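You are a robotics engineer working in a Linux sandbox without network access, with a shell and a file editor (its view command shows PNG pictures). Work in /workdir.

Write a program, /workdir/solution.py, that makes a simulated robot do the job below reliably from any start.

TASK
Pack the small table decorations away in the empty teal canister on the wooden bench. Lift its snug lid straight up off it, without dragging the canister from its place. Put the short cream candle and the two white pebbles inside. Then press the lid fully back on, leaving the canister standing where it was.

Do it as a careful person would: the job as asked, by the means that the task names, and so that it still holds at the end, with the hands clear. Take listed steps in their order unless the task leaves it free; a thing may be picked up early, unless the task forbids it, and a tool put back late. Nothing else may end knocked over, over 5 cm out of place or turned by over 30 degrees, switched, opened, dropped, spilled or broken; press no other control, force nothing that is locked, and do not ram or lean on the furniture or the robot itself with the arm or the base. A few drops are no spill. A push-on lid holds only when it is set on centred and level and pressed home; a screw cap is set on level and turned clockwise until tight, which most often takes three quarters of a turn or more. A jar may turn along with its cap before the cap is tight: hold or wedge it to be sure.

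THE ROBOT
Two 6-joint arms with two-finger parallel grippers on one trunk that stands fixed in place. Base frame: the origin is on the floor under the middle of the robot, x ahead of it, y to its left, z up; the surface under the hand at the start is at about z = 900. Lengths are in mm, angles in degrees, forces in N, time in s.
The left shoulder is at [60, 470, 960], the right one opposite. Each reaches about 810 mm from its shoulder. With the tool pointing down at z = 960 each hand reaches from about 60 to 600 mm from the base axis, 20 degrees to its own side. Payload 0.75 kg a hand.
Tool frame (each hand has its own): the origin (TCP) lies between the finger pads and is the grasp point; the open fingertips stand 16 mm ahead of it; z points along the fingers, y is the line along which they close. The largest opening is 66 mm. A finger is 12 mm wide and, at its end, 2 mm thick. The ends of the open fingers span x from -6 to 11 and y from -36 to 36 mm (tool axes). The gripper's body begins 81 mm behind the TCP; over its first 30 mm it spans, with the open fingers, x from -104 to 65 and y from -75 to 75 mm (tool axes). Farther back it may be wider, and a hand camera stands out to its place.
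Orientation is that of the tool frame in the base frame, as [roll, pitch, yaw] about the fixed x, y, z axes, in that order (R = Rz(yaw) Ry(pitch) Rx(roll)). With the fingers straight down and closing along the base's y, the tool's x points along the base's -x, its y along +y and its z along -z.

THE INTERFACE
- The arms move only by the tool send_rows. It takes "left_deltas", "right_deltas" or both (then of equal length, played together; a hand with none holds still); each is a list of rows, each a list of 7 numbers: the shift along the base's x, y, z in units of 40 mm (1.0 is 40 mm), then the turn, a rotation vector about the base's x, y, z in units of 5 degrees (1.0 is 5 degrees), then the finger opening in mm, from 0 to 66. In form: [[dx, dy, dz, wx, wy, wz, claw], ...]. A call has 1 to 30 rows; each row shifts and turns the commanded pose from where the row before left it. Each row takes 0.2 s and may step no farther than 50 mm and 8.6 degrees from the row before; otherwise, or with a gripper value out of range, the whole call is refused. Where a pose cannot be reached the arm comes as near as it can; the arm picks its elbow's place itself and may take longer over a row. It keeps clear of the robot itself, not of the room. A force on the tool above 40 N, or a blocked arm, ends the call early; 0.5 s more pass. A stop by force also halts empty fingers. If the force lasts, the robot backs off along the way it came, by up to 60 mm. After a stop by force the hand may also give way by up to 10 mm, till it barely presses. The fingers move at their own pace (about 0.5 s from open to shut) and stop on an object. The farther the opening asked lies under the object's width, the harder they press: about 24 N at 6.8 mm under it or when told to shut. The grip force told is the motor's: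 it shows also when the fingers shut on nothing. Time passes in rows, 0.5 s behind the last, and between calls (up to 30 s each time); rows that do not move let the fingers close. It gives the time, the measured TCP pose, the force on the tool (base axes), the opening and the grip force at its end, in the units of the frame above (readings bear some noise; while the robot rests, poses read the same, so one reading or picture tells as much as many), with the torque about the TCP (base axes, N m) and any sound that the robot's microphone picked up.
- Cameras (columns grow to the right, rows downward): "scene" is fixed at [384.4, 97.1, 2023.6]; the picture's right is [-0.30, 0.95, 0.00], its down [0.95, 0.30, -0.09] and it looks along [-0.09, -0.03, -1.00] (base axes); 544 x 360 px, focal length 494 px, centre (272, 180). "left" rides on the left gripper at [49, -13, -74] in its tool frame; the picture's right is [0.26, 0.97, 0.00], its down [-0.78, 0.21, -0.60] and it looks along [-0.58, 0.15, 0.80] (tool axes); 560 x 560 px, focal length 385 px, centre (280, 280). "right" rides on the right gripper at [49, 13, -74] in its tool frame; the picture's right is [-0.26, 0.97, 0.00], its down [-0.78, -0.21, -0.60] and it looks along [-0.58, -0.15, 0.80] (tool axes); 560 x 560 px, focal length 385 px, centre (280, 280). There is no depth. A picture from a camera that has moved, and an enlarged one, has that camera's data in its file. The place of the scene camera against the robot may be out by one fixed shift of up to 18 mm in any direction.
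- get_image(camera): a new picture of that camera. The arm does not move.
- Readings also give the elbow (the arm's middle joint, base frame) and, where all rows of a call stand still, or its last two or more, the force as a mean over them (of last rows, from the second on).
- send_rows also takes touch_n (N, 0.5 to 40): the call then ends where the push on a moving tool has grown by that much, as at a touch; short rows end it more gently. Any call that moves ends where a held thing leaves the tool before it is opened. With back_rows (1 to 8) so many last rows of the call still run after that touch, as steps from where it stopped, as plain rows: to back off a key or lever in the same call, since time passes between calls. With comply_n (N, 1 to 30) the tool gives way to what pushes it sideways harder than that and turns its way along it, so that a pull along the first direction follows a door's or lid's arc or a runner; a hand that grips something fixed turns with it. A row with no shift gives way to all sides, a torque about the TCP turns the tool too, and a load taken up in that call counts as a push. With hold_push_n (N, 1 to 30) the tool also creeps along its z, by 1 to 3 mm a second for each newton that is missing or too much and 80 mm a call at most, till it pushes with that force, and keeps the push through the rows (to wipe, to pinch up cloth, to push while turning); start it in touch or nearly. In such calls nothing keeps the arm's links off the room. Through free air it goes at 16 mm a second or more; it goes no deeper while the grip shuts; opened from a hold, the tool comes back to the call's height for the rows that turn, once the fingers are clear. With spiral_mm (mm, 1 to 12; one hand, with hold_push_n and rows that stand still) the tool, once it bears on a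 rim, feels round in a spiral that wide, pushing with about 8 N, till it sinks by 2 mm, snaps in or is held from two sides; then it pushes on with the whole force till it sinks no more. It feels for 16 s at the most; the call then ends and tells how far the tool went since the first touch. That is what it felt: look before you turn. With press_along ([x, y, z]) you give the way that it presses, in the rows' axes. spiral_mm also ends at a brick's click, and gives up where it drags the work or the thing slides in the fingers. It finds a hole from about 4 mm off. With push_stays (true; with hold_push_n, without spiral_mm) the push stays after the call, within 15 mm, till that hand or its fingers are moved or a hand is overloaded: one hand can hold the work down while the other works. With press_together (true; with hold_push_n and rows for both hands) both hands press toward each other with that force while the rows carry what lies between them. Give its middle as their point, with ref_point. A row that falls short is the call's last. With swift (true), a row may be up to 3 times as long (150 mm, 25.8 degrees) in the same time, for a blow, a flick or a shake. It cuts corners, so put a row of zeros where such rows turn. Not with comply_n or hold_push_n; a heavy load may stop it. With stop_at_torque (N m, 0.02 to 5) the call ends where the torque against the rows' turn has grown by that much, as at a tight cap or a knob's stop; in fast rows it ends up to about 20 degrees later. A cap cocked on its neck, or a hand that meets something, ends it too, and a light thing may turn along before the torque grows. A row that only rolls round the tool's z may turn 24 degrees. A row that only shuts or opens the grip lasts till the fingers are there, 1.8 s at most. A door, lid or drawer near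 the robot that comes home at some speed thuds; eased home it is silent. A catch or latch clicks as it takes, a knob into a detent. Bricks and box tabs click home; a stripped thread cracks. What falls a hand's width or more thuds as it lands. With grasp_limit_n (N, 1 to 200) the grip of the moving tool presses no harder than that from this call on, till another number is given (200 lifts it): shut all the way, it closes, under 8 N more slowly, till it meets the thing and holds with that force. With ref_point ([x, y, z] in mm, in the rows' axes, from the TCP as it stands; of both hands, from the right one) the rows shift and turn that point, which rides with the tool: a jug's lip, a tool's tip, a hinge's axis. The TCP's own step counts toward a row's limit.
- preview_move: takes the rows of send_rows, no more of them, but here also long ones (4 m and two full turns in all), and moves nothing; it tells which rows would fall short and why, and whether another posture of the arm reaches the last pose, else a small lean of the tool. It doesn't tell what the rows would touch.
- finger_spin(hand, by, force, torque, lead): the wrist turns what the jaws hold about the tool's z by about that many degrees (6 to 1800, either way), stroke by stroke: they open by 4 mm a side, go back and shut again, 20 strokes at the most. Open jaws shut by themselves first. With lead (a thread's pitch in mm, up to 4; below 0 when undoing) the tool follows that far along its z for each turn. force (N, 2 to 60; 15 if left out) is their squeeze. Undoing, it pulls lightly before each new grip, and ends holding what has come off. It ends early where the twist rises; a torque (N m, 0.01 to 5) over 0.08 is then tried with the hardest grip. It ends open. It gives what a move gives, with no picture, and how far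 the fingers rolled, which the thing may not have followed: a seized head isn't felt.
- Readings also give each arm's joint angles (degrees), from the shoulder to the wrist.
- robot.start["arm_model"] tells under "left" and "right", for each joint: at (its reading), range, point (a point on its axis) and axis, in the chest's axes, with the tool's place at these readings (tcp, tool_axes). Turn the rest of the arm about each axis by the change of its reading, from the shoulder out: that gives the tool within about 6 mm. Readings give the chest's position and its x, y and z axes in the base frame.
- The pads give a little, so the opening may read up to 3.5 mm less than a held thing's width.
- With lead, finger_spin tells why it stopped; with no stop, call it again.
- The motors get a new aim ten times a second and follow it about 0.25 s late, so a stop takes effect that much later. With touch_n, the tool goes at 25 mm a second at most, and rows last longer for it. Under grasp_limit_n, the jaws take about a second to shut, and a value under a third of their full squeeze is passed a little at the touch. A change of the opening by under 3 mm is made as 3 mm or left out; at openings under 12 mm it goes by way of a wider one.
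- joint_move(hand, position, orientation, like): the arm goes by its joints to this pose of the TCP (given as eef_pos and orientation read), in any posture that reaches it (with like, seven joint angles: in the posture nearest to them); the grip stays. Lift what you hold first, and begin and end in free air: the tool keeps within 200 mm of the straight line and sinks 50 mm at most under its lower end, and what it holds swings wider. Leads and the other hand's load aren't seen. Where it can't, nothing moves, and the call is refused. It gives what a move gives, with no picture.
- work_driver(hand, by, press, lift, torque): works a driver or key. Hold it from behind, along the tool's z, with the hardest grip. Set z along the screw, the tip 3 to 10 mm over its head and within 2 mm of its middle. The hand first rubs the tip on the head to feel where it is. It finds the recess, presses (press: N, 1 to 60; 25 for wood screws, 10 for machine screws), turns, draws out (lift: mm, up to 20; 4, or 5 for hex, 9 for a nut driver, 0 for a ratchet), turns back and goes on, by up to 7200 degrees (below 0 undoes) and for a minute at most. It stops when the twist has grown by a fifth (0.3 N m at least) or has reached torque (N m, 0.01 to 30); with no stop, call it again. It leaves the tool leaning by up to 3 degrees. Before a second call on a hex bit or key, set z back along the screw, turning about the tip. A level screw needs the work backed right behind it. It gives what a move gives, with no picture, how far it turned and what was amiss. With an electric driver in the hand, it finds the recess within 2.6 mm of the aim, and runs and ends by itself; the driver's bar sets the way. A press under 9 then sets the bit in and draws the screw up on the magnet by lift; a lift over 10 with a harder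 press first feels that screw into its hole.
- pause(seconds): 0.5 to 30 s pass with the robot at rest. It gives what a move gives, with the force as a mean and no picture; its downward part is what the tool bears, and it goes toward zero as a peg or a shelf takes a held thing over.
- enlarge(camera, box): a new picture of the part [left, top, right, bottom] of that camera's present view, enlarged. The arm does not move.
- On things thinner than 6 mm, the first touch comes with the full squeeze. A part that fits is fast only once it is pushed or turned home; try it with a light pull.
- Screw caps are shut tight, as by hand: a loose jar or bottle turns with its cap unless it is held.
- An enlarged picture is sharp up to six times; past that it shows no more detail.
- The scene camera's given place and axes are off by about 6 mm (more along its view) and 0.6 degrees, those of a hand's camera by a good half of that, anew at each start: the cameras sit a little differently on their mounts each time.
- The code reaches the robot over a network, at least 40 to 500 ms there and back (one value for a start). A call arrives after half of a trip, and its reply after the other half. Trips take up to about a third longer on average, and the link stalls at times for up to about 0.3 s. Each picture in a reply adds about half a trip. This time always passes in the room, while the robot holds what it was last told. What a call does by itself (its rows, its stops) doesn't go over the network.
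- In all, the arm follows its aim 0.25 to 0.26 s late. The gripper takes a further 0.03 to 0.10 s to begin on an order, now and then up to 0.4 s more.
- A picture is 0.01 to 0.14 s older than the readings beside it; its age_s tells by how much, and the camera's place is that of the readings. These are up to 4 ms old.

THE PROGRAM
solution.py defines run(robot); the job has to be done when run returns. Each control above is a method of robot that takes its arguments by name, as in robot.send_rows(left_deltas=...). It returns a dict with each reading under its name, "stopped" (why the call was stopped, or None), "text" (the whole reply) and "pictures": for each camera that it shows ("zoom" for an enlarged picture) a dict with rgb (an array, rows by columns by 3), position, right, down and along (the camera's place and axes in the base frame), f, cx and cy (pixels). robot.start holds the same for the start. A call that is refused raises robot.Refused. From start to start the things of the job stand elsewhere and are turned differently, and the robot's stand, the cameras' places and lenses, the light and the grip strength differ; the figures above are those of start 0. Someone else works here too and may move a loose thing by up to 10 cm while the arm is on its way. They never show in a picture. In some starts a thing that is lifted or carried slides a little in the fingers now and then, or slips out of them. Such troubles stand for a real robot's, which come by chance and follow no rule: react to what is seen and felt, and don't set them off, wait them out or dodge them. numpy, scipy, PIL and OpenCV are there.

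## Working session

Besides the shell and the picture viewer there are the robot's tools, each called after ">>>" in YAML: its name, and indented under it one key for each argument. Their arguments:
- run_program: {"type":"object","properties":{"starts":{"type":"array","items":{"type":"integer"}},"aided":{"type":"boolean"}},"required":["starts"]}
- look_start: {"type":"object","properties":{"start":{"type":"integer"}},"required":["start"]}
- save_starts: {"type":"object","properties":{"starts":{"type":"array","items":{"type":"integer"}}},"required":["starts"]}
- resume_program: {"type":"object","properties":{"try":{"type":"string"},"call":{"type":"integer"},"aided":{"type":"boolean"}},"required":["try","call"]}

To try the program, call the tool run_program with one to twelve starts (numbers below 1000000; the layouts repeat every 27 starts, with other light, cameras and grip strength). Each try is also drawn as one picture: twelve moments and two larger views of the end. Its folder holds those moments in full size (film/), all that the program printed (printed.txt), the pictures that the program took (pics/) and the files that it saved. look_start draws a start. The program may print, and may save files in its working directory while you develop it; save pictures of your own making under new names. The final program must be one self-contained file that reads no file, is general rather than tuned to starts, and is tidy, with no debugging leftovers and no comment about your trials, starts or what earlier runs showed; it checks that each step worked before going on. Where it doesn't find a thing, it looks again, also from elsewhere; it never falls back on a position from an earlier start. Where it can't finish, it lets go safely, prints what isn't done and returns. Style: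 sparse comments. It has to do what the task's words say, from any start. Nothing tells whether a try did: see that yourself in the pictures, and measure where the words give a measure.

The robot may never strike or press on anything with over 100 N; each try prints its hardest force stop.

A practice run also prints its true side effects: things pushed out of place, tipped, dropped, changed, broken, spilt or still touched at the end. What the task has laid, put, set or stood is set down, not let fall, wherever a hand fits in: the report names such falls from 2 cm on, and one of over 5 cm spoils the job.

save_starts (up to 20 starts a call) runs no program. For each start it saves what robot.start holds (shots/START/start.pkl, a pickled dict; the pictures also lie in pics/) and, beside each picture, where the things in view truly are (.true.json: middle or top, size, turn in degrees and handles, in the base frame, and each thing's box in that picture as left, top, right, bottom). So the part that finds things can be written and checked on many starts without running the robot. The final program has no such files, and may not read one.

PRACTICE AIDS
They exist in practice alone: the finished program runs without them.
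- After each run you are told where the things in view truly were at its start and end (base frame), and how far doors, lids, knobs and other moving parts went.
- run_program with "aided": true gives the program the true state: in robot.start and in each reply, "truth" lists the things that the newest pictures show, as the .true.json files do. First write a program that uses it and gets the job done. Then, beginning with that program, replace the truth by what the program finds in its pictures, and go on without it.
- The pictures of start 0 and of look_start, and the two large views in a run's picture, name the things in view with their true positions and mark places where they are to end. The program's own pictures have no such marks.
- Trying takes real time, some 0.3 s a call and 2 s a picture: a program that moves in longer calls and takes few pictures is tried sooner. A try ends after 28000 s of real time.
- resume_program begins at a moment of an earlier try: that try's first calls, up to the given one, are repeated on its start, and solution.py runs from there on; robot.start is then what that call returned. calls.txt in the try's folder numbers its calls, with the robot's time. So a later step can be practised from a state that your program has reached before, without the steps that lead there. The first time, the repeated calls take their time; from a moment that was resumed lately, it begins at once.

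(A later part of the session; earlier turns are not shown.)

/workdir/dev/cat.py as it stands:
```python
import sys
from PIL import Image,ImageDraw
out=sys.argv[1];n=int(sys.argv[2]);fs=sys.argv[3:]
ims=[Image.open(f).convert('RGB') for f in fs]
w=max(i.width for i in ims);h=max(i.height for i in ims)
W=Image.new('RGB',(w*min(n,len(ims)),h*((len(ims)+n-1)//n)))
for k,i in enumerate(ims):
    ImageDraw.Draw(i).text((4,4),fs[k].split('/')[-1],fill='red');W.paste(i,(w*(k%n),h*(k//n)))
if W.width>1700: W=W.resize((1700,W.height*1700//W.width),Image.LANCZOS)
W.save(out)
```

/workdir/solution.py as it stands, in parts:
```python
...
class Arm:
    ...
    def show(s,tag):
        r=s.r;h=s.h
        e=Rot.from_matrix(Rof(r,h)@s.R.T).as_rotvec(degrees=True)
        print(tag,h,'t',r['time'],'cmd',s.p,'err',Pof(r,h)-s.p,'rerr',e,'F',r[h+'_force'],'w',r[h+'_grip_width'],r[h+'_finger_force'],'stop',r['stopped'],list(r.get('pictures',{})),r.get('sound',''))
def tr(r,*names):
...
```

```bash
mkdir -p /workdir/src; cd /workdir/src; cat > 0_head.py <<'E'
"""Pack the candle and the two pebbles into the teal canister and press its lid back on.

The scene camera gives a map of the bench's grain. Each hand picture is matched to that map, which tells
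where the hand truly is. All places below are in the map's frame, in mm and degrees.
"""
import cv2
import numpy as np
from scipy.optimize import least_squares
from scipy.spatial.transform import Rotation

BENCH_Z = 900.0
UP = np.array([0.0, 0.0, 1.0])

# Outlines of the round things as (radius, height) pairs; the lid's heights count from its skirt's edge.
CAN_RADIUS, CAN_HEIGHT = 53.0, 135.0
CAN = [(CAN_RADIUS, 0.0), (CAN_RADIUS, CAN_HEIGHT)]
LID = [(56.0, 0.0), (56.0, 14.0), (53.0, 18.0), (10.0, 22.0)]
KNOB = [(7.0, 31.0), (11.0, 37.0), (11.0, 40.0), (7.0, 44.0)]
LID_SEAT = 121.0
CANDLE = [(22.0, 0.0), (22.0, 60.0)]


class Unfinished(Exception):
    """A step could not be done."""


def norm(v):
    return float(np.linalg.norm(v))


def unit(v):
    return np.asarray(v, float) / max(norm(v), 1e-9)


def about(axis, degrees):
    return Rotation.from_euler(axis, degrees, degrees=True).as_matrix()


def turn(rotvec):
    return Rotation.from_rotvec(rotvec, degrees=True).as_matrix()


def rotvec(matrix):
    return Rotation.from_matrix(matrix).as_rotvec(degrees=True)


def heading(degrees):
    return np.array([np.cos(np.radians(degrees)), np.sin(np.radians(degrees)), 0.0])


def bearing(v):
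    return float(np.degrees(np.arctan2(v[1], v[0])))


def angle_between(a, b):
    return float(np.degrees(np.arccos(np.clip(unit(a) @ unit(b), -1, 1))))


def at_height(p, z):
    return np.array([p[0], p[1], z], float)


def apart(a, b):
    return float(np.hypot(a[0] - b[0], a[1] - b[1]))

E
cat > 1_view.py <<'E'

class View:
    """A picture and its camera's pose; pixel (0, 0) is the middle of the first pixel."""

    def __init__(self, picture, position=None, axes=None):
        self.picture = picture
        self.rgb = np.ascontiguousarray(picture["rgb"])
        self.f = picture["f"]
        self.middle = np.array([picture["cx"], picture["cy"]]) - 0.5
        self.position = np.array(picture["position"] if position is None else position, float)
        self.axes = np.array([picture[k] for k in ("right", "down", "along")]).T if axes is None else axes

    def moved(self, position, axes=None):
        return View(self.picture, position, self.axes if axes is None else axes)

    def project(self, points):
        d = (np.asarray(points, float) - self.position) @ self.axes
        return self.middle + self.f * d[..., :2] / np.maximum(d[..., 2:], 1e-3)

    def sees(self, points, margin=0):
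        uv = self.project(points)
        return np.all((uv >= margin) & (uv <= np.array(self.rgb.shape[1::-1]) - 1 - margin), axis=-1)

    def rays(self, uv):
        xy = (np.asarray(uv, float) - self.middle) / self.f
        return np.concatenate([xy, np.ones_like(xy[..., :1])], -1) @ self.axes.T

    def on_level(self, uv, z):
        d = self.rays(uv)
        return self.position + d * (z - self.position[2]) / np.minimum(d[..., 2:], -1e-3)

    def sample(self, uv):
        uv = np.asarray(uv, np.float32)
        return cv2.remap(self.rgb, uv[..., 0], uv[..., 1], cv2.INTER_LINEAR)


def disc(radius):
    return cv2.getStructuringElement(cv2.MORPH_ELLIPSE, (2 * radius + 1, 2 * radius + 1))


def opened(mask, radius):
    return cv2.morphologyEx(mask.astype(np.uint8), cv2.MORPH_OPEN, disc(radius))


def closed(mask, radius):
    return cv2.morphologyEx(mask.astype(np.uint8), cv2.MORPH_CLOSE, disc(radius))


def channels(rgb):
    return np.moveaxis(np.asarray(rgb, np.float32), -1, 0)


def is_wood(rgb):
    r, g, b = channels(rgb)
    return (r > g) & (g > 0.97 * b) & (r > 85) & (g > 0.6 * r)


def is_teal(rgb):
    r, g, b = channels(rgb)
    return (np.minimum(g, b) > 1.13 * r + 10) & (b > 0.8 * g) & (g > 0.72 * b)


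class Bench:
    """The bench's grain from above, a pixel to the millimetre."""

    CORNER, SHAPE = np.array([200, -640]), (500, 1240)

    def __init__(self, views):
        x, y = np.indices(self.SHAPE) + self.CORNER[:, None, None]
        self.points = np.stack([x, y, np.full(self.SHAPE, BENCH_Z)], -1)
        self.grain = np.zeros(self.SHAPE, np.float32)
        self.rgb = np.zeros(self.SHAPE + (3,), np.uint8)
        for view in views:
            rgb, inside = self.plan(view), view.sees(self.points, 6)
            self.grain[inside], self.rgb[inside] = self.grain_of(rgb)[0][inside], rgb[inside]

    def plan(self, view):
        smooth = view.moved(view.position)
        pixels_per_mm = view.f / max(view.position[2] - BENCH_Z, 50)
        if pixels_per_mm > 1.5:
            smooth.rgb = cv2.GaussianBlur(view.rgb, (0, 0), 0.3 * pixels_per_mm)
        return smooth.sample(np.clip(view.project(self.points), -9, 2000))

    @staticmethod
    def grain_of(rgb):
        wood = cv2.erode(closed(is_wood(cv2.GaussianBlur(rgb, (0, 0), 1)), 2), disc(2)).astype(np.float32)
        level = np.log(rgb[..., :2].sum(-1, dtype=np.float32) + 10) * wood
        fine, coarse = (cv2.GaussianBlur(level, (0, 0), s) / (cv2.GaussianBlur(wood, (0, 0), s) + 1e-4) for s in (1, 4))
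        return np.clip(fine - coarse, -0.08, 0.08) * wood, wood

    def matches(self, view, reach, half=15):
        """Pairs of places: where the view puts a patch of grain, and where the map has it."""
        grain, wood = self.grain_of(self.plan(view))
        usable = cv2.blur(wood, (2 * half + 1, 2 * half + 1)) > 0.88
        usable &= np.linalg.norm(self.points - view.position, axis=-1) < 3 * (view.position[2] - BENCH_Z)
        usable[:half] = usable[-half:] = usable[:, :half] = usable[:, -half:] = False
        stride = int(np.clip(np.sqrt(usable.sum() / 450), 5, 16))
        pairs = []
        for i, j in np.argwhere(usable[::stride, ::stride]) * stride:
            a, b = max(i - half - reach, 0), max(j - half - reach, 0)
            score = cv2.matchTemplate(self.grain[a:i + half + reach + 1, b:j + half + reach + 1],
                                      grain[i - half:i + half + 1, j - half:j + half + 1], cv2.TM_CCOEFF_NORMED)
            k, m = np.unravel_index(score.argmax(), score.shape)
            if score[k, m] < 0.45 or not (0 < k < score.shape[0] - 1 and 0 < m < score.shape[1] - 1):
                continue
            before, after = score[[k - 1, k], [m, m - 1]], score[[k + 1, k], [m, m + 1]]
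            sharpness = 2 * score[k, m] - before - after
            if sharpness.min() > 0.02:
                pairs.append([(i, j), (a + k + half, b + m + half) + (after - before) / (2 * sharpness)])
        return np.array(pairs, float).reshape(-1, 2, 2) + self.CORNER

    def locate(self, view, pivot, reach):
        """Corrects a hand camera's pose. Gives it with the information matrix of a shift and turn about pivot."""
        for search, slack in ((reach, 2.5), (7, 1.2), (3, 0.8)):
            pairs = self.matches(view, search)
            if len(pairs) < 20:
                return None
            good = cv2.findHomography(pairs[:, 0].copy(), pairs[:, 1].copy(), cv2.RANSAC, slack, maxIters=4000)[1]
            pairs = pairs[good.ravel() > 0]
            if len(pairs) < 20 or np.linalg.eigvalsh(np.cov(pairs[:, 1].T))[0] < 12 ** 2:
                return None
            uv = view.project(np.c_[pairs[:, 0], np.full(len(pairs), BENCH_Z)])

            def nudged(x):
                return view.moved(pivot + x[:3] + turn(x[3:]) @ (view.position - pivot), turn(x[3:]) @ view.axes)

            fit = least_squares(lambda x: np.r_[(nudged(x).on_level(uv, BENCH_Z)[:, :2] - pairs[:, 1]).ravel(), x / 50],
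                                np.zeros(6), loss="soft_l1", f_scale=0.5)
            view, pivot = nudged(fit.x), pivot + fit.x[:3]
        if np.sqrt(np.mean(fit.fun ** 2)) > 0.6 or len(pairs) < 0.5 * len(good):
            return None
        return view, fit.jac.T @ fit.jac * 60 / len(pairs)

E
cat > 2_shapes.py <<'E'

def outlines(mask, least_area):
    found = cv2.findContours(mask.astype(np.uint8), cv2.RETR_EXTERNAL, cv2.CHAIN_APPROX_NONE)[0]
    return sorted((c for c in found if cv2.contourArea(c) >= least_area), key=cv2.contourArea, reverse=True)


def edge_points(view, outline, span=3.0):
    """Points of an outline, to a fraction of a pixel, save where the robot or the picture's edge cuts it."""
    points = outline[:, 0].astype(float)
    along = np.roll(points, -3, 0) - np.roll(points, 3, 0)
    outward = along[:, ::-1] * [-1, 1] / (np.linalg.norm(along, axis=1, keepdims=True) + 1e-6)
    every = max(1, len(points) // 250)
    points, outward = points[::every], outward[::every]
    offsets = np.linspace(-span, span, 13) + 0.5
    colours = view.sample(points[:, None] + offsets[:, None] * outward[:, None]).astype(float)
    inner, outer = colours[:, :2].mean(1), colours[:, -2:].mean(1)
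    contrast = inner - outer
    share = np.einsum("nkc,nc->nk", colours - outer[:, None], contrast) / ((contrast ** 2).sum(1)[:, None] + 1)
    edge = offsets[0] + (np.clip(share, 0, 1).sum(1) - 0.5) * (offsets[1] - offsets[0])
    inside = np.all((points > span + 1) & (points < np.array(view.rgb.shape[1::-1]) - span - 2), axis=1)
    keep = inside & (outer.max(1) > 80) & (np.linalg.norm(contrast, axis=1) > 20)
    return (points + edge[:, None] * outward)[keep]


def miss_round(view, uv, profile, foot, axis=UP):
    """How far each pixel's ray passes outside a convex round solid; below zero it goes through."""
    radius, height = np.array(profile).T
    count = np.maximum(1, np.ceil(np.diff(height) / 2.0)).astype(int)
    steps = np.concatenate([k + np.arange(n) / n for k, n in enumerate(count)] + [[len(count)]])
    radius, height = (np.interp(steps, np.arange(len(profile)), v) for v in (radius, height))
    rays = view.rays(uv)
    rays /= np.linalg.norm(rays, axis=1, keepdims=True)
    start, climb = view.position - foot, rays @ axis
    climb = np.where(abs(climb) < 1e-3, 1e-3, climb)
    radial = start + ((height - start @ axis) / climb[:, None])[..., None] * rays[:, None] - height[:, None] * axis
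    distance = np.linalg.norm(radial, axis=-1)
    nearest = np.argmin(distance - radius, axis=1)
    rows = np.arange(len(rays))
    slant = np.einsum("nc,nc->n", radial[rows, nearest], rays) / np.maximum(distance[rows, nearest], 1e-6)
    return (distance[rows, nearest] - radius[nearest]) / np.sqrt(1 + (slant / climb) ** 2)


def fit_round(view, parts, foot, axis=UP, rise=0.0, lean=0.0):
    """Fits a round thing to outlines. parts pairs edge points with the solids that may give them.

    rise (mm) and lean (degrees) tell how far its height and axis may be off. Gives foot, axis and the share
    of the points that fit.
    """
    across = np.linalg.svd(np.array([axis]))[2][1:]

    def placed(x):
        return foot + [x[0], x[1], x[2] * rise], turn(x[3:] * lean @ across) @ axis

    def misses(x):
        return np.concatenate([np.min([miss_round(view, uv, [(r, h + up) for r, h in solid], *placed(x))
                                       for solid, up in solids], axis=0) for uv, solids in parts])

    grain = max(0.35, 0.7 * norm(foot - view.position) / view.f)
    x = np.zeros(5)
    for loss, scale in (("soft_l1", 3 * grain), ("cauchy", grain)):
        x = least_squares(lambda x: np.r_[misses(x), 0.3 * x[2:]], x, loss=loss, f_scale=scale, max_nfev=40).x
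    return *placed(x), float(np.mean(abs(misses(x)) < 2.5 * grain))


def teal_outlines(view, least_area=300):
    return outlines(opened(is_teal(cv2.GaussianBlur(view.rgb, (0, 0), 1)), 2), least_area)


def knob_points(view, foot, axis=UP):
    """The knob's outline, where it stands out against the lid."""
    head = foot + axis * KNOB[1][1]
    size = view.f * KNOB[1][0] / norm(head - view.position)
    r, g, b = channels(cv2.GaussianBlur(view.rgb, (0, 0), 0.8))
    for outline in outlines(opened((r > g) & (r > 1.15 * b) & (r > 75), 2), 0.8 * size ** 2):
        if cv2.contourArea(outline) < 5 * size ** 2 and norm(outline[:, 0].mean(0) - view.project(head)) < 2 * size:
            return edge_points(view, outline, 2.0)
    return np.zeros((0, 2))

E
cat > 3_arm.py <<'E'

SHOULDER = {"left": np.array([60.0, 470.0, 960.0]), "right": np.array([60.0, -470.0, 960.0])}
UPPER_ARM, FOREARM, HAND, ELBOW_BEND = 305.85, 300.0, 199.7, 11.23
WRIST_TO_TOOL = np.array([[0.0, 0, 1], [0, 1, 0], [-1, 0, 0]])
STRETCH = 585.0
PLAY = np.array([0.16, 0.88, 0.48, 0.12, 0.3, 0.12])
SAG = np.array([0.0, -0.3, -0.5, 0.0, 0.1, 0.0])
LEVER = np.array([500.0, 500, 350, 200, 200, 60]) * np.pi / 180
OPEN = 66.0
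FINGERTIP = 16.0


def forward(side, q):
    axes = about("z", q[0])
    p = SHOULDER[side] + axes @ about("y", q[1] + ELBOW_BEND)[:, 2] * UPPER_ARM
    axes = axes @ about("y", q[1] + q[2] - 90)
    p = p + axes[:, 0] * FOREARM
    axes = axes @ about("XYX", q[3:])
    return p + axes[:, 0] * HAND, axes @ WRIST_TO_TOOL


def inverse(side, p, axes):
    wrist = p - axes[:, 2] * HAND - SHOULDER[side]
    d = np.clip(norm(wrist), 50, UPPER_ARM + FOREARM - 3)
    rise = np.degrees(np.arctan2(wrist[2], np.hypot(*wrist[:2])))
    upper = rise + np.degrees(np.arccos((UPPER_ARM ** 2 + d * d - FOREARM ** 2) / (2 * UPPER_ARM * d)))
    fore = rise - np.degrees(np.arccos((FOREARM ** 2 + d * d - UPPER_ARM ** 2) / (2 * FOREARM * d)))
    rest = about("ZY", [bearing(wrist), -fore]).T @ axes @ WRIST_TO_TOOL.T
    shoulder = 90 - upper - ELBOW_BEND
    return np.r_[bearing(wrist), shoulder, 90 - fore - shoulder, Rotation.from_matrix(rest).as_euler("XYX", degrees=True)]


def tool_axes(toward, lean=0.0, spin=0.0):
    """Fingers down, then spun about their own line and leaned so that they point toward that bearing."""
    return about("ZYZ", [toward, -lean, spin]) @ np.diag([-1.0, 1, -1])


def fingertip_corners(rgb, side):
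    """Pixels of the four inner corners of the open fingertips."""
    value = cv2.GaussianBlur(rgb.max(-1).astype(np.float32), (0, 0), 0.7)
    dark = opened(cv2.resize(value[:, ::-1] if side == "left" else value, None, fx=3, fy=3) < 105, 4)
    corners = []
    for (left, top, right, bottom), ways in (((80, 180, 230, 330), ((0.2, -1), (1, -0.15))),
                                             ((345, 120, 490, 265), ((-0.65, -0.75), (-1, 0.25)))):
        found = outlines(dark[3 * top:3 * bottom, 3 * left:3 * right], 5000)
        if not found:
            return None
        points = (found[0][:, 0] + 0.5) / 3 - 0.5 + (left, top)
        corners += [points[points @ way > (points @ way).max() - 0.3].mean(0) for way in ways]
    return np.array(corners) * [-1, 1] + [rgb.shape[1] - 1, 0] if side == "left" else np.array(corners)


class Arm:
    """One arm. p and axes are the tool's true pose: the readings plus an error learnt from the pictures."""

    def __init__(self, robot, side):
        self.robot, self.side, self.bench = robot, side, None
        self.grip = OPEN
        self.slack, self.play = np.zeros(6), PLAY.copy()
        self.information, self.evidence = np.eye(23), np.zeros(23)
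        self.error, self.sightings = np.zeros(23), 0
        self.read(robot.start)
        view = View(robot.start["pictures"][side])
        self.camera_axes = self.read_axes.T @ view.axes
        self.camera_place, self.camera_places = self.read_axes.T @ (view.position - self.read_p), []
        self.measure_camera(view)

    def read(self, reply):
        self.reply = reply
        self.read_p = np.array(reply[self.side + "_eef_pos"], float)
        self.read_axes = about("xyz", reply[self.side + "_orientation"])
        self.q = inverse(self.side, self.read_p, self.read_axes)
        self.width = reply[self.side + "_grip_width"]
        self.force = np.array(reply[self.side + "_force"], float)
        self.p, self.axes = self.true_pose(self.read_p, self.read_axes)

    def error_modes(self, p, axes):
        """Shifts and turns of the tool from joint offsets, sag, the map's own error and the tool's mounting."""
        q = inverse(self.side, p, axes)
        p, axes = forward(self.side, q)
        nudged = [forward(self.side, q + d) for d in 0.01 * np.eye(6)]
        joints = 100 * np.array([np.r_[a - p, rotvec(b @ axes.T)] for a, b in nudged]).T
        eye, zero, arm = np.eye(3), np.zeros((3, 3)), p - [400, 0, BENCH_Z]
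        return np.hstack([2 * joints, joints[:, 1:5] * joints[2, 1:5] / 5, np.vstack([15 * eye, zero]),
                          0.7 * np.vstack([np.radians(np.cross(eye, arm).T), eye]), np.r_[0.01 * arm, 0, 0, 0][:, None],
                          np.vstack([4 * axes, zero]), np.vstack([zero, 2 * axes])])

    def true_pose(self, p, axes):
        off = self.error_modes(p, axes) @ self.error
        return p + off[:3], turn(off[3:]) @ axes

    def as_read(self, p, axes):
        read = p, axes
        for _ in range(3):
            off = self.error_modes(*read) @ self.error
            read = p - off[:3], turn(-off[3:]) @ axes
        return read

    def measure_camera(self, view):
        """Finds the camera's place on the hand from the open fingertips."""
        seen = fingertip_corners(view.rgb, self.side) if self.width > OPEN - 1 else None
        if seen is None:
            return
        half = self.width / 2 * (1 if self.side == "right" else -1)
        corners = [(x, y, FINGERTIP) for y in (-half, half) for x in (7.4, -2.1)]
        fit = least_squares(lambda x: (view.moved(x, self.camera_axes).project(corners) - seen).ravel(), self.camera_place)
        if abs(fit.fun).max() < 3.5:
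            self.camera_places.append(fit.x)
            self.camera_place = np.median(self.camera_places, axis=0)

    def posed(self, view):
        return view.moved(self.p + self.axes @ self.camera_place, self.axes @ self.camera_axes)

    def look(self, learn=True):
        view = View(self.robot.get_image(camera=self.side)["pictures"][self.side])
        if learn:
            self.learn(view)
        return self.posed(view)

    def learn(self, view):
        """Refines the error model from the bench's grain in a picture taken at the present pose."""
        self.measure_camera(view)
        found = self.bench.locate(self.posed(view), self.p, 25 if self.sightings else 75)
        if found is None:
            return False
        view, information = found
        axes = view.axes @ self.camera_axes.T
        off = np.r_[view.position - axes @ self.camera_place - self.read_p, rotvec(axes @ self.read_axes.T)]
        if self.sightings >= 3 and norm(off[:3] + self.read_p - self.p) > 12:
            return False
        weight = np.linalg.inv(np.linalg.inv(information) + np.diag([0.4, 0.4, 0.4, 0.1, 0.1, 0.1]) ** 2)
        modes = self.error_modes(self.read_p, self.read_axes)
        self.information += modes.T @ weight @ modes
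        self.evidence += modes.T @ weight @ off
        self.error = np.linalg.solve(self.information, self.evidence)
        self.sightings += 1
        self.read(self.reply)
        return True

    def send(self, path, rest=0, fine=False, **options):
        """Runs through these joint angles; each joint's aim leads by the play that friction gives it."""
        q, slack = self.q, self.slack
        aim = q + SAG + slack
        p, axes = forward(self.side, aim)
        rows = []
        for goal in path:
            moving = abs(goal - q) * LEVER > 0.25
            lead = np.sign(goal - q) * self.play
            slack = np.where(moving, lead + (0.15 * (slack - lead) if fine else 0), slack)
            q = np.where(moving, goal, q)
            aim = q + SAG + slack
            next_p, next_axes = forward(self.side, aim)
            rows.append(np.r_[(next_p - p) / 40, rotvec(next_axes @ axes.T) / 5, self.grip].tolist())
            p, axes = next_p, next_axes
        rows += [[0.0] * 6 + [float(self.grip)]] * rest
        self.read(self.robot.send_rows(**{self.side + "_deltas": rows}, **options))
        self.slack = np.clip(aim - SAG - self.q, -self.play, self.play)
        return self.reply["stopped"]

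    def move(self, p, axes=None, step=25.0, within=None, **options):
        """Goes straight to a true pose; tells why it was stopped, if it was."""
        p, axes = self.as_read(np.array(p, float), self.axes if axes is None else axes)
        shift, spin = p - self.read_p, rotvec(axes @ self.read_axes.T)
        count = int(np.ceil(max(norm(shift) / step, norm(spin) / 5, 1)))
        path = [inverse(self.side, self.read_p + shift * k, turn(spin * k) @ self.read_axes)
                for k in np.arange(1, count + 1) / count]
        for k in range(0, count, 28):
            stopped = self.send(path[k:k + 28], **options)
            if stopped:
                return stopped
        for _ in range(5 if within else 0):
            if norm(self.read_p - p) < within:
                break
            stopped = self.send(path[-1:], fine=True, **options)
            if stopped:
                return stopped
        return None

    def set_grip(self, width, rest=3, **options):
        self.grip = float(width)
        self.send([], rest, **options)

    def reaches(self, p, axes):
        p, axes = self.as_read(p, axes)
        return norm(p - axes[:, 2] * HAND - SHOULDER[self.side]) <= STRETCH

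    def facing(self, p):
        return bearing(p - SHOULDER[self.side])

    def lean_for(self, p, spin=0.0, least=0.0):
        """The most upright axes with which the arm gets to p."""
        for lean in np.arange(least, 75, 2.5):
            axes = tool_axes(self.facing(p), lean, spin)
            if self.reaches(p, axes):
                break
        return axes

E
cat > 4_scene.py <<'E'

class Overhead:
    """The scene camera."""

    def __init__(self, robot):
        self.robot, self.shift = robot, np.zeros(3)
        self.whole = View(robot.start["pictures"]["scene"])

    def placed(self, picture):
        return View(picture, picture["position"] + self.shift)

    def look(self):
        self.whole = self.placed(self.robot.get_image(camera="scene")["pictures"]["scene"])
        return self.whole

    def enlarged(self, middle, times):
        size = np.array(self.whole.rgb.shape[1::-1])
        box = np.round(size / times)
        corner = np.clip(np.round(middle - box / 2), 0, size - box)
        reply = self.robot.enlarge(camera="scene", box=[int(v) for v in np.r_[corner, corner + box]])
        return self.placed(reply["pictures"]["zoom"])

    def close_up(self, p, across=260.0):
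        pixels = across * self.whole.f / norm(p - self.whole.position)
        return self.enlarged(self.whole.project(p), min(6.0, self.whole.rgb.shape[0] / pixels))

    def cover(self, points, times=2.7):
        """Enlarged pictures that show all of these points."""
        uv = self.whole.project(points[self.whole.sees(points)])
        size = np.array(self.whole.rgb.shape[1::-1])
        box = size / times
        middles = np.array([(u, v) for u in np.linspace(box[0] / 2, size[0] - box[0] / 2, 21)
                            for v in np.linspace(box[1] / 2, size[1] - box[1] / 2, 21)])
        shown = np.all(abs(np.clip(uv, 6, size - 7) - middles[:, None]) < box / 2 - 4, axis=-1)
        views = []
        while shown.sum(1).max() > 0.01 * len(uv):
            best = shown.sum(1).argmax()
            views.append(self.enlarged(middles[best], times))
            shown &= ~shown[best]
        return views

E
cat > ../dev/e5.py <<'E'

import pickle,time
np.set_printoptions(precision=1,suppress=True,linewidth=160)
def tr(robot,tag,*names):
    r=robot.get_image(camera='scene')
    print(tag,[(x['name'],x['centre'],x.get('yaw'),x.get('tilt')) for x in r.get('truth',[]) if x['name'] in names])
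def st(A,tag): print(tag,A.side,'p',A.p,'read',A.read_p,'z',A.axes[:,2].round(2),'F',A.force,'w',A.width,A.reply[A.side+'_finger_force'],A.reply['stopped'],[l for l in A.reply['text'].split('\n') if not l.startswith(('left','right','chest'))])
def setup(robot):
    S=Overhead(robot);v=S.whole
    o=teal_outlines(v,100)[0];c=v.on_level(o[:,0].mean(0),1000)
    z=S.close_up(c,200);o=teal_outlines(z)[0];uv=edge_points(z,o)
    foot,ax,sh=fit_round(z,[(uv,[(CAN,0),(LID,LID_SEAT)])],at_height(c,BENCH_Z),rise=20)
    print('scene can',foot,sh)
    S.shift[2]=BENCH_Z-foot[2];S.whole=S.whole.moved(S.whole.position+S.shift);foot[2]=BENCH_Z
    pts=np.array([(x,y,BENCH_Z) for x in range(270,640,20) for y in range(-480,460,20)])
    views=S.cover(pts);print(len(views),'tiles')
    B=Bench(views);R=Arm(robot,'right');L=Arm(robot,'left');R.bench=L.bench=B
    for A in (R,L):
        print(A.learn(View(robot.start['pictures'][A.side])),A.camera_place,A.camera_places);st(A,'start')
    return S,B,R,L,foot,views
def lidfit(A,can,log=None):
    v=A.look();uv=np.vstack([edge_points(v,o) for o in teal_outlines(v,3000)]);kp=knob_points(v,can+UP*LID_SEAT)
    a=fit_round(v,[(uv,[(CAN,0),(LID,LID_SEAT)])],can,rise=5)
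    b=fit_round(v,[(uv,[(CAN,0),(LID,LID_SEAT)]),(kp,[(KNOB,LID_SEAT)])],can,rise=5,lean=3)
    print('  lid',a[0],round(a[2],2),'with knob',b[0],b[0]+b[1]*140,(b[1]*57).round(1),round(b[2],2),len(uv),len(kp),A.sightings,A.camera_place)
    if log is not None: log.append(v)
    return at_height(a[0],BENCH_Z)
E
cat > ../dev/e6.py <<'E'
def run(robot):
    S,B,R,L,can,views=setup(robot);log=[]
    ax=R.lean_for(at_height(can,1105))
    p=at_height(can,1130)-heading(R.facing(can))*70
    R.move(at_height(R.p,1150));R.move(p,ax);st(R,'a');can=lidfit(R,can,log)
    R.move(at_height(can,1105),ax);st(R,'b');can=lidfit(R,can,log)
    u=heading(L.facing(can));P=at_height(can,1090)-u*210;L.move(P,L.lean_for(P,least=50));lidfit(L,can,log)
    g=at_height(can,1063)-ax[:,0]*2
    R.move(g+UP*20,ax,within=1);st(R,'c');lidfit(R,can,log)
    R.move(g,ax,step=6,within=.8);st(R,'d');print(g);lidfit(R,can,log)
    R.set_grip(30);R.set_grip(0);st(R,'shut');tr(robot,'shut','lid','canister');log.append(R.look(False));log.append(L.look(False))
    for k in range(1,8):
        R.move(g+UP*4*k,ax,step=2);st(R,'lift');tr(robot,'   ','lid','canister')
    log.append(R.look(False));log.append(L.look(False))
    pickle.dump(([(v.picture,v.position,v.axes) for v in log],[(v.picture,v.position,v.axes) for v in views]),open('log.pkl','wb'))
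E
cd ..; cat src/*.py dev/e5.py dev/e6.py > solution.py
```

```text
(no output)
```

>>> run_program:
  starts: [15]
  aided: true

```text
start 15: the program ran to its end; ended at 50 s after 43 calls; force stops 0; side effects: canister/cap is still touched; picture: runs/008_start15/film.png
truly, at the start (base frame, mm): canister middle [338.0, -116.0, 967.0], turned -165.0 degrees; candle middle [417.0, 99.0, 934.0], turned -123.0 degrees; pebble middle [351.0, 71.0, 910.0], turned 40.0 degrees; pebble middle [435.0, 214.0, 911.0], turned -167.0 degrees; lid middle [338.0, -116.0, 1043.0], turned -165.0 degrees; ramekin middle [590.0, -550.0, 923.0], turned -90.0 degrees; dip dish middle [580.0, 570.0, 915.0], turned -90.0 degrees; fifth drink can ring pull middle [595.0, 702.0, 1014.0], turned to -0.0 degrees (shut 0.0, open 100.0); drink can middle [590.0, 700.0, 958.0], turned -70.0 degrees; sponge middle [590.0, -680.0, 916.0]; dinner plate middle [650.0, 370.0, 912.0], turned -90.0 degrees
truly, at the end (base frame, mm): canister middle [338.0, -115.0, 967.0], turned -165.0 degrees; candle middle [417.0, 99.0, 934.0], turned -123.0 degrees; pebble middle [351.0, 71.0, 910.0], turned 40.0 degrees; pebble middle [435.0, 214.0, 911.0], turned -167.0 degrees; lid middle [339.0, -116.0, 1066.0], turned -165.0 degrees; beef patty middle [602.0, -45.0, 913.0], turned -90.0 degrees; meat tray middle [650.0, 40.0, 912.0], turned -88.0 degrees; sausage middle [656.0, 52.0, 916.0]; tongs middle [705.0, -190.0, 915.0], turned 5.0 degrees; beef patty middle [702.0, -45.0, 913.0], turned -40.0 degrees; sausage middle [650.0, 89.0, 916.0]; turner middle [680.0, -300.0, 910.0], turned -3.0 degrees; sausage middle [656.0, 126.0, 916.0]; sausage middle [650.0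, 163.0, 916.0]
truly, parts that move: fifth drink can ring pull turns from 0 (shut) to 100 (open) degrees: -0 at the start, -0 to -0 on the way, -0 at the end
9.4] [ 344.  -130.3 1039.4] [ 0.  -0.5 57. ] 0.51 220 0 2 [ 45.5  -6.4 -74.3]
c right p [ 344.7 -125.7 1082.6] read [ 339.5 -115.2 1080.4] z [-0.  0. -1.] F [15.2 18.  11.1] w 66.0 0.1 None ['time: 21.8']
  lid [ 343.1 -126.8  902.8] 0.94 with knob [ 342.5 -126.8  902.8] [ 343.3 -126.8 1042.8] [ 0.3  0.  57. ] 0.97 178 228 4 [ 48.4  10.5 -71.8]
d right p [ 344.  -125.8 1064.8] read [ 339.1 -115.  1062.8] z [ 0.  0. -1.] F [ 2.   1.6 15.2] w 66.0 0.0 None ['time: 29.7']
[ 344.2 -125.5 1063. ]
  lid [ 343.  -126.8  902.6] 0.91 with knob [ 342.4 -126.9  902.7] [ 343.2 -126.8 1042.7] [ 0.3  0.1 57. ] 0.97 156 261 5 [ 48.4  10.5 -71.8]
shut right p [ 343.4 -125.5 1067.9] read [ 338.6 -114.8 1065.8] z [ 0.  0. -1.] F [ 4.5  5.  22.3] w 18.6 32.9 None ['time: 34.4']
shut [('canister', [338.0, -116.0, 967.0], -165.0, 0), ('lid', [338.0, -116.0, 1043.0], -165.0, 0)]
lift right p [ 344.2 -124.6 1067.8] read [ 339.4 -114.  1065.8] z [ 0.  0. -1.] F [-11.6 -14.7   1.3] w 18.4 33.2 None ['time: 36.7']
    [('canister', [338.0, -115.0, 968.0], -165.0, 0), ('lid', [338.0, -115.0, 1043.0], -165.0, 0)]
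lift right p [ 344.5 -124.8 1067.8] read [ 339.7 -114.2 1065.8] z [-0. -0. -1.] F [-12.8 -13.9  -1.8] w 18.4 32.8 None ['time: 38.4']
    [('canister', [338.0, -115.0, 968.0], -165.0, 0), ('lid', [339.0, -115.0, 1043.0], -165.0, 0)]
lift right p [ 343.8 -125.7 1072. ] read [ 339.  -115.1 1070. ] z [-0. -0. -1.] F [-8.  -9.2 -9.2] w 18.4 33.2 None ['time: 40.5', 'heard: pop']
    [('canister', [338.0, -115.0, 967.0], -166.0, 0), ('lid', [338.0, -116.0, 1047.0], -166.0, 0)]
lift right p [ 343.6 -126.2 1077.9] read [ 338.8 -115.7 1075.8] z [-0. -0. -1.] F [-5.1 -6.9 -9. ] w 18.4 33.3 None ['time: 42.6']
    [('canister', [338.0, -115.0, 967.0], -166.0, 0), ('lid', [338.0, -116.0, 1053.0], -166.0, 0)]
lift right p [ 345.  -123.8 1076.4] read [ 340.2 -113.3 1074.3] z [-0. -0. -1.] F [-14.8 -16.8 -11.5] w 18.4 33.5 None ['time: 44.4']
    [('canister', [338.0, -115.0, 968.0], -165.0, 0), ('lid', [339.0, -114.0, 1052.0], -165.0, 0)]
lift right p [ 345.3 -125.2 1085.9] read [ 340.5 -114.8 1083.8] z [-0. -0. -1.] F [-5.2 -6.3 -9.2] w 18.4 32.8 None ['time: 46.9']
    [('canister', [338.0, -115.0, 967.0], -165.0, 0), ('lid', [340.0, -116.0, 1061.0], -165.0, 0)]
lift right p [ 345.4 -125.6 1090.3] read [ 340.6 -115.3 1088.1] z [-0. -0. -1.] F [8.  9.1 2.4] w 18.4 33.0 None ['time: 48.8']
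    [('canister', [338.0, -115.0, 967.0], -165.0, 0), ('lid', [339.0, -116.0, 1065.0], -165.0, 0)]
```

```bash
cd /workdir; head -14 runs/008_start15/printed.txt | cut -c1-220; python3 dev/cat.py dev/v.png 3 $(ls runs/008_start15/pics/*.png | grep -v 000_ | grep -E 'left|right')
```

```text
scene can [ 344.1 -126.3  900.9] 0.8264150943396227
4 tiles
True [ 48.4  10.5 -71.8] [array([ 48.4,  10.5, -71.8]), array([ 48.4,  10.5, -71.8])]
start right p [ 305.6 -487.5 1165.5] read [ 300.7 -469.7 1158. ] z [-0. -0. -1.] F [-0.1  0.6 -0.6] w 66.0 0.1 None ['time: 0.0']
True [ 45.5  -6.4 -74.3] [array([ 45.5,  -6.4, -74.3]), array([ 45.5,  -6.4, -74.3])]
start left p [ 299.9  462.6 1161.1] read [ 300.3  470.  1158. ] z [ 0.1 -0.1 -1. ] F [-0.2 -0.7 -0.6] w 66.0 0.0 None ['time: 0.0']
a right p [ 298.9 -178.8 1124.7] read [ 283.7 -164.7 1118.5] z [-0. -0. -1.] F [ -9.1 -12.6 -11.2] w 66.0 0.1 None ['time: 9.7']
  lid [ 343.6 -126.3  902.3] 0.9 with knob [ 343.2 -127.5  902.4] [ 344.  -125.8 1042.4] [ 0.3  0.7 57. ] 0.93 270 0 2 [ 48.4  10.5 -71.8]
b right p [ 343.5 -125.6 1099.5] read [ 338.7 -114.3 1097.5] z [-0. -0. -1.] F [-14.  -15.8 -12.8] w 66.0 0.0 None ['time: 12.7']
  lid [ 342.9 -127.1  902.6] 1.0 with knob [ 342.5 -127.   902.5] [ 343.  -127.1 1042.5] [ 0.2 -0.  57. ] 1.0 218 203 3 [ 48.4  10.5 -71.8]
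  lid [ 343.8 -129.2  899.8] 0.51 with knob [ 344.  -129.   899.4] [ 344.  -130.3 1039.4] [ 0.  -0.5 57. ] 0.51 220 0 2 [ 45.5  -6.4 -74.3]
c right p [ 344.7 -125.7 1082.6] read [ 339.5 -115.2 1080.4] z [-0.  0. -1.] F [15.2 18.  11.1] w 66.0 0.1 None ['time: 21.8']
  lid [ 343.1 -126.8  902.8] 0.94 with knob [ 342.5 -126.8  902.8] [ 343.3 -126.8 1042.8] [ 0.3  0.  57. ] 0.97 178 228 4 [ 48.4  10.5 -71.8]
d right p [ 344.  -125.8 1064.8] read [ 339.1 -115.  1062.8] z [ 0.  0. -1.] F [ 2.   1.6 15.2] w 66.0 0.0 None ['time: 29.7']
```

View /workdir/dev/v.png

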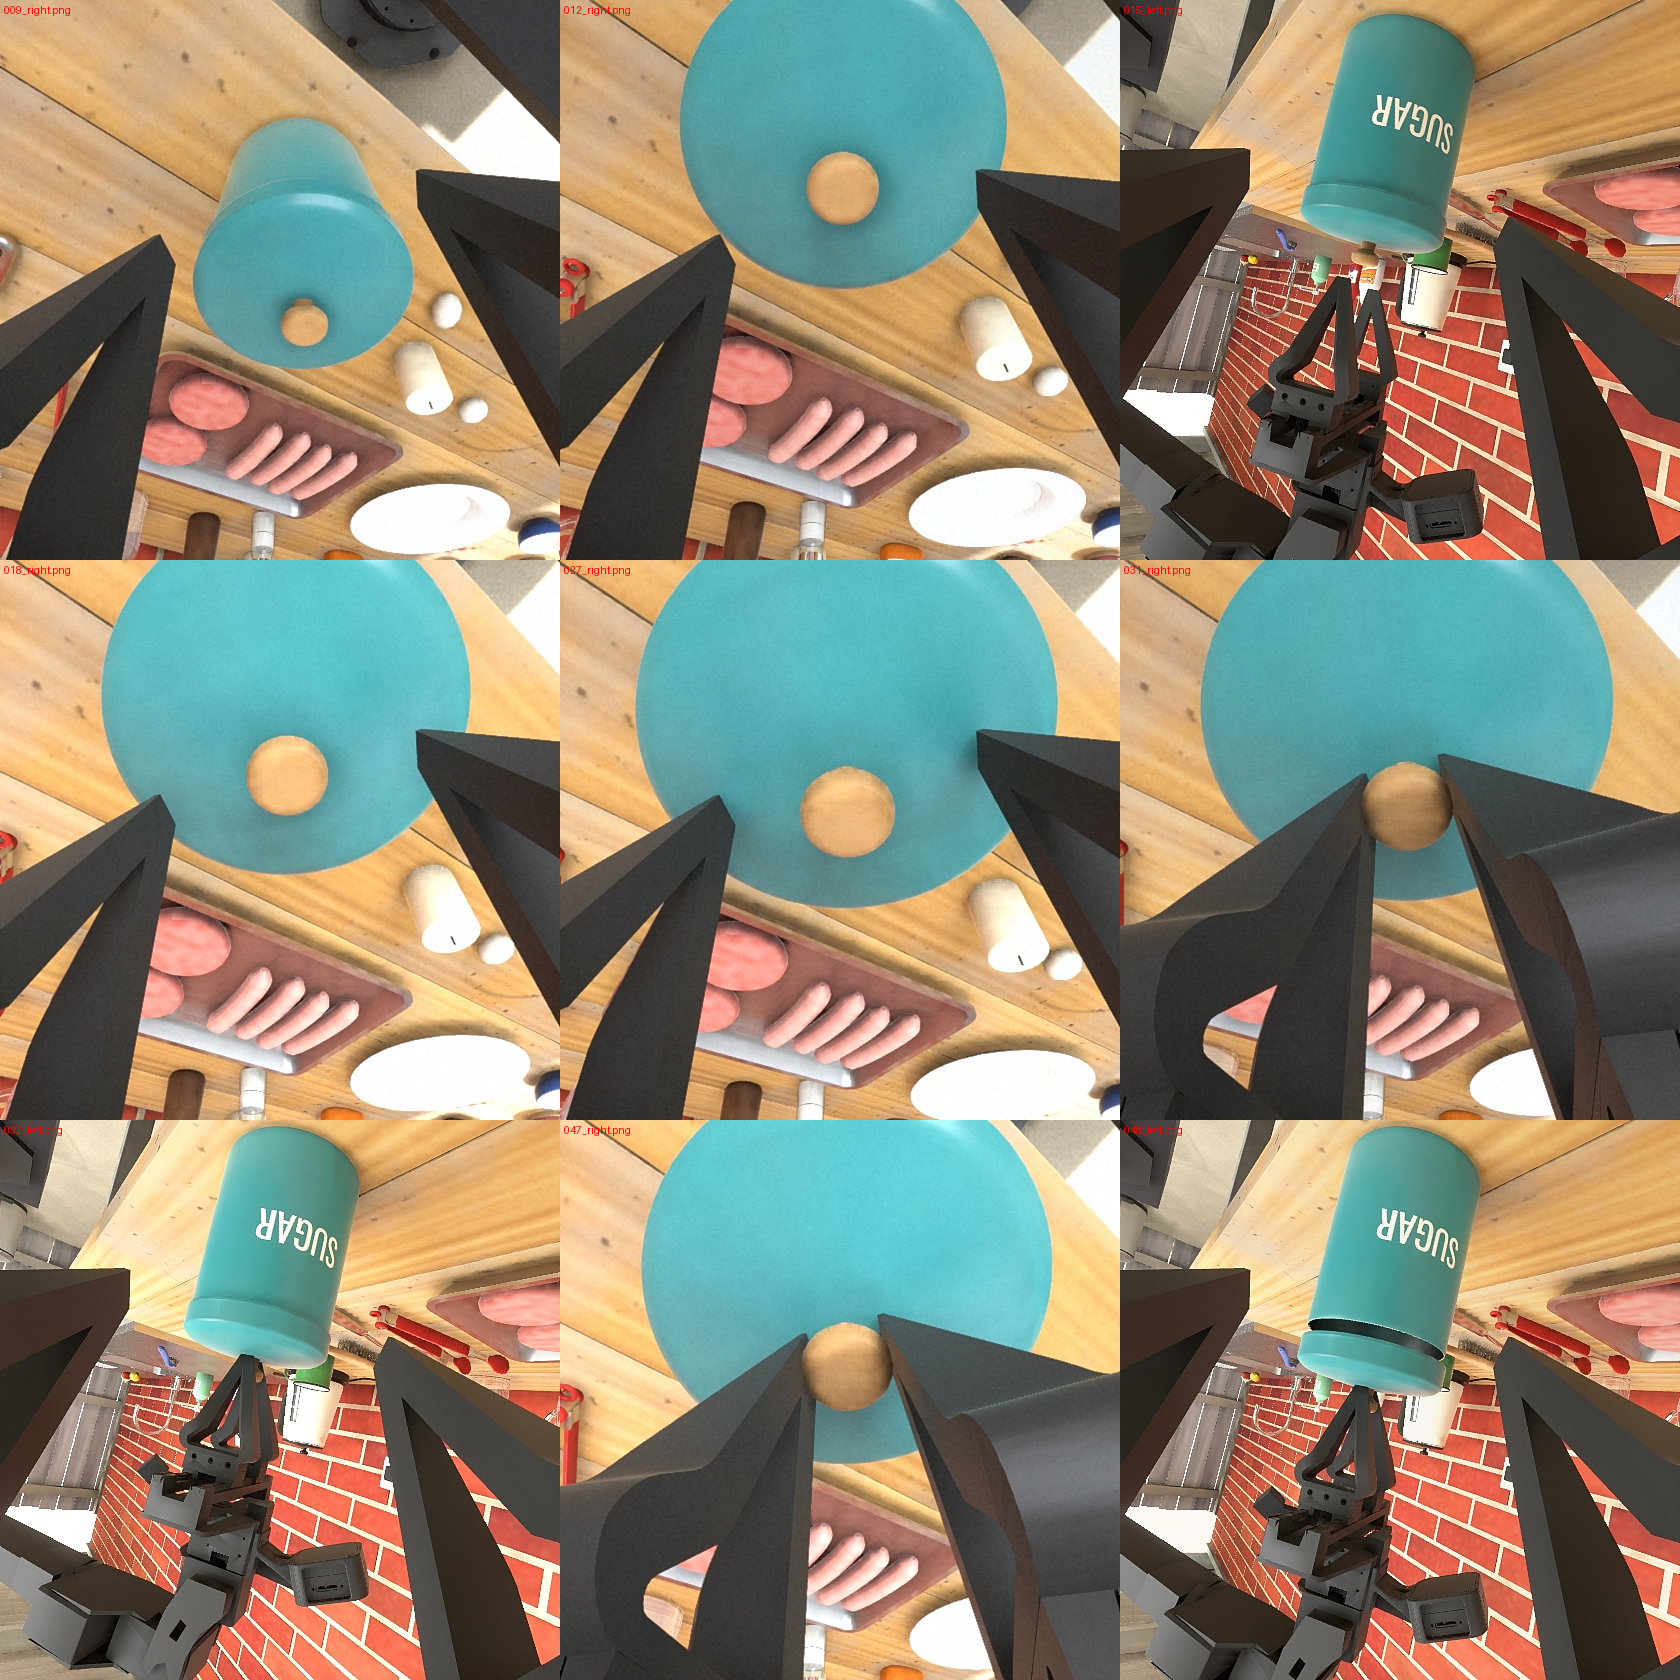

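```bash
cd /workdir; cat > dev/core.py <<'E'
import glob,pickle,json,sys
for _f in sorted(glob.glob('/workdir/src/*.py')): exec(compile(open(_f).read(),_f,'exec'))
from PIL import Image
np.set_printoptions(precision=1,suppress=True,linewidth=160)
def load(path):
    p=json.load(open(path[:-4]+'.json'));p['rgb']=np.array(Image.open(path).convert('RGB'));return View(p)
E
cat > dev/a9.py <<'E'
from core import *
log,views=pickle.load(open('runs/008_start15/log.pkl','rb'));V=[View(*l) for l in log]
def side(v,foot,ax,z0=105,z1=200,s=6,W=70):
    n=unit(np.cross(ax,v.position-foot));r,z=np.meshgrid(np.arange(-W,W,1/s),np.arange(z1,z0,-1/s))
    im=v.sample(v.project(foot+r[...,None]*n+z[...,None]*ax)).copy()
    for zz in range(z0//5*5,z1,5):
        y=int((z1-zz)*s);im[y:y+1,::4]=255 if zz%10 else (255,255,0)
        if zz%10==0:cv2.putText(im,str(zz),(2,y),0,.4,(255,255,0))
    for rr in range(-60,61,10): im[::4,int((rr+W)*s)]=255
    return im
v=V[2];uv=np.vstack([edge_points(v,o) for o in teal_outlines(v,3000)])
f,ax,sh=fit_round(v,[(uv,[(CAN,0),(LID,121)])],np.array([343,-127,900.]),rise=5,lean=3);print(f,ax*57,sh,v.position)
ims=[side(v,f,ax),side(V[6],f,ax)]
v=load('runs/005_start2/pics/050_left.png');z=load('runs/005_start2/pics/051_zoom.png')
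uv=np.vstack([edge_points(v,o) for o in teal_outlines(v,3000)])
f,ax,sh=fit_round(v,[(uv,[(CAN,0),(LID,121)])],np.array([402,-160,900.]),rise=15,lean=5);print(f,ax*57,sh,v.position)
ims+=[side(v,f,ax),side(z,f,ax)]
Image.fromarray(np.vstack([np.hstack(ims[:2]),np.hstack(ims[2:])])).save('dev/v.png')
for v in V[:2]+V[3:6]:
    kp=knob_points(v,np.array([343,-127,1021.]));print(v.position,fit_round(v,[(kp,[(KNOB,0)])],np.array([343,-127,1021.]),rise=20))
E
python3 dev/a9.py
```

```text
[ 341.3 -121.   896.1] [  3.4 -10.6  55.9] 0.45 [ 194.3  129.6 1098.1]
[ 410.4 -182.1  904.8] [-0.8  2.7 56.9] 0.7857142857142857 [ 284.4   27.8 1084.3]
[ 250.8 -205.3 1195. ] (array([ 343., -127., 1021.]), array([0., 0., 1.]), nan)
[ 305.5 -154.6 1172.2] (array([ 343.5, -126.7, 1022.1]), array([0., 0., 1.]), 1.0)
[ 305.7 -156.9 1154.2] (array([ 343.8, -126.5, 1022.7]), array([0., 0., 1.]), 1.0)
[ 305.1 -157.  1136.3] (array([ 343.4, -126.6, 1023.5]), array([0., 0., 1.]), 1.0)
[ 303.7 -157.  1138.8] (array([ 342.8, -126.7, 1024.7]), array([0., 0., 1.]), 1.0)
numpy/_core/fromnumeric.py:3860: RuntimeWarning: Mean of empty slice.
  return _methods._mean(a, axis=axis, dtype=dtype,
numpy/_core/_methods.py:144: RuntimeWarning: invalid value encountered in scalar divide
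  ret = ret.dtype.type(ret / rcount)
```

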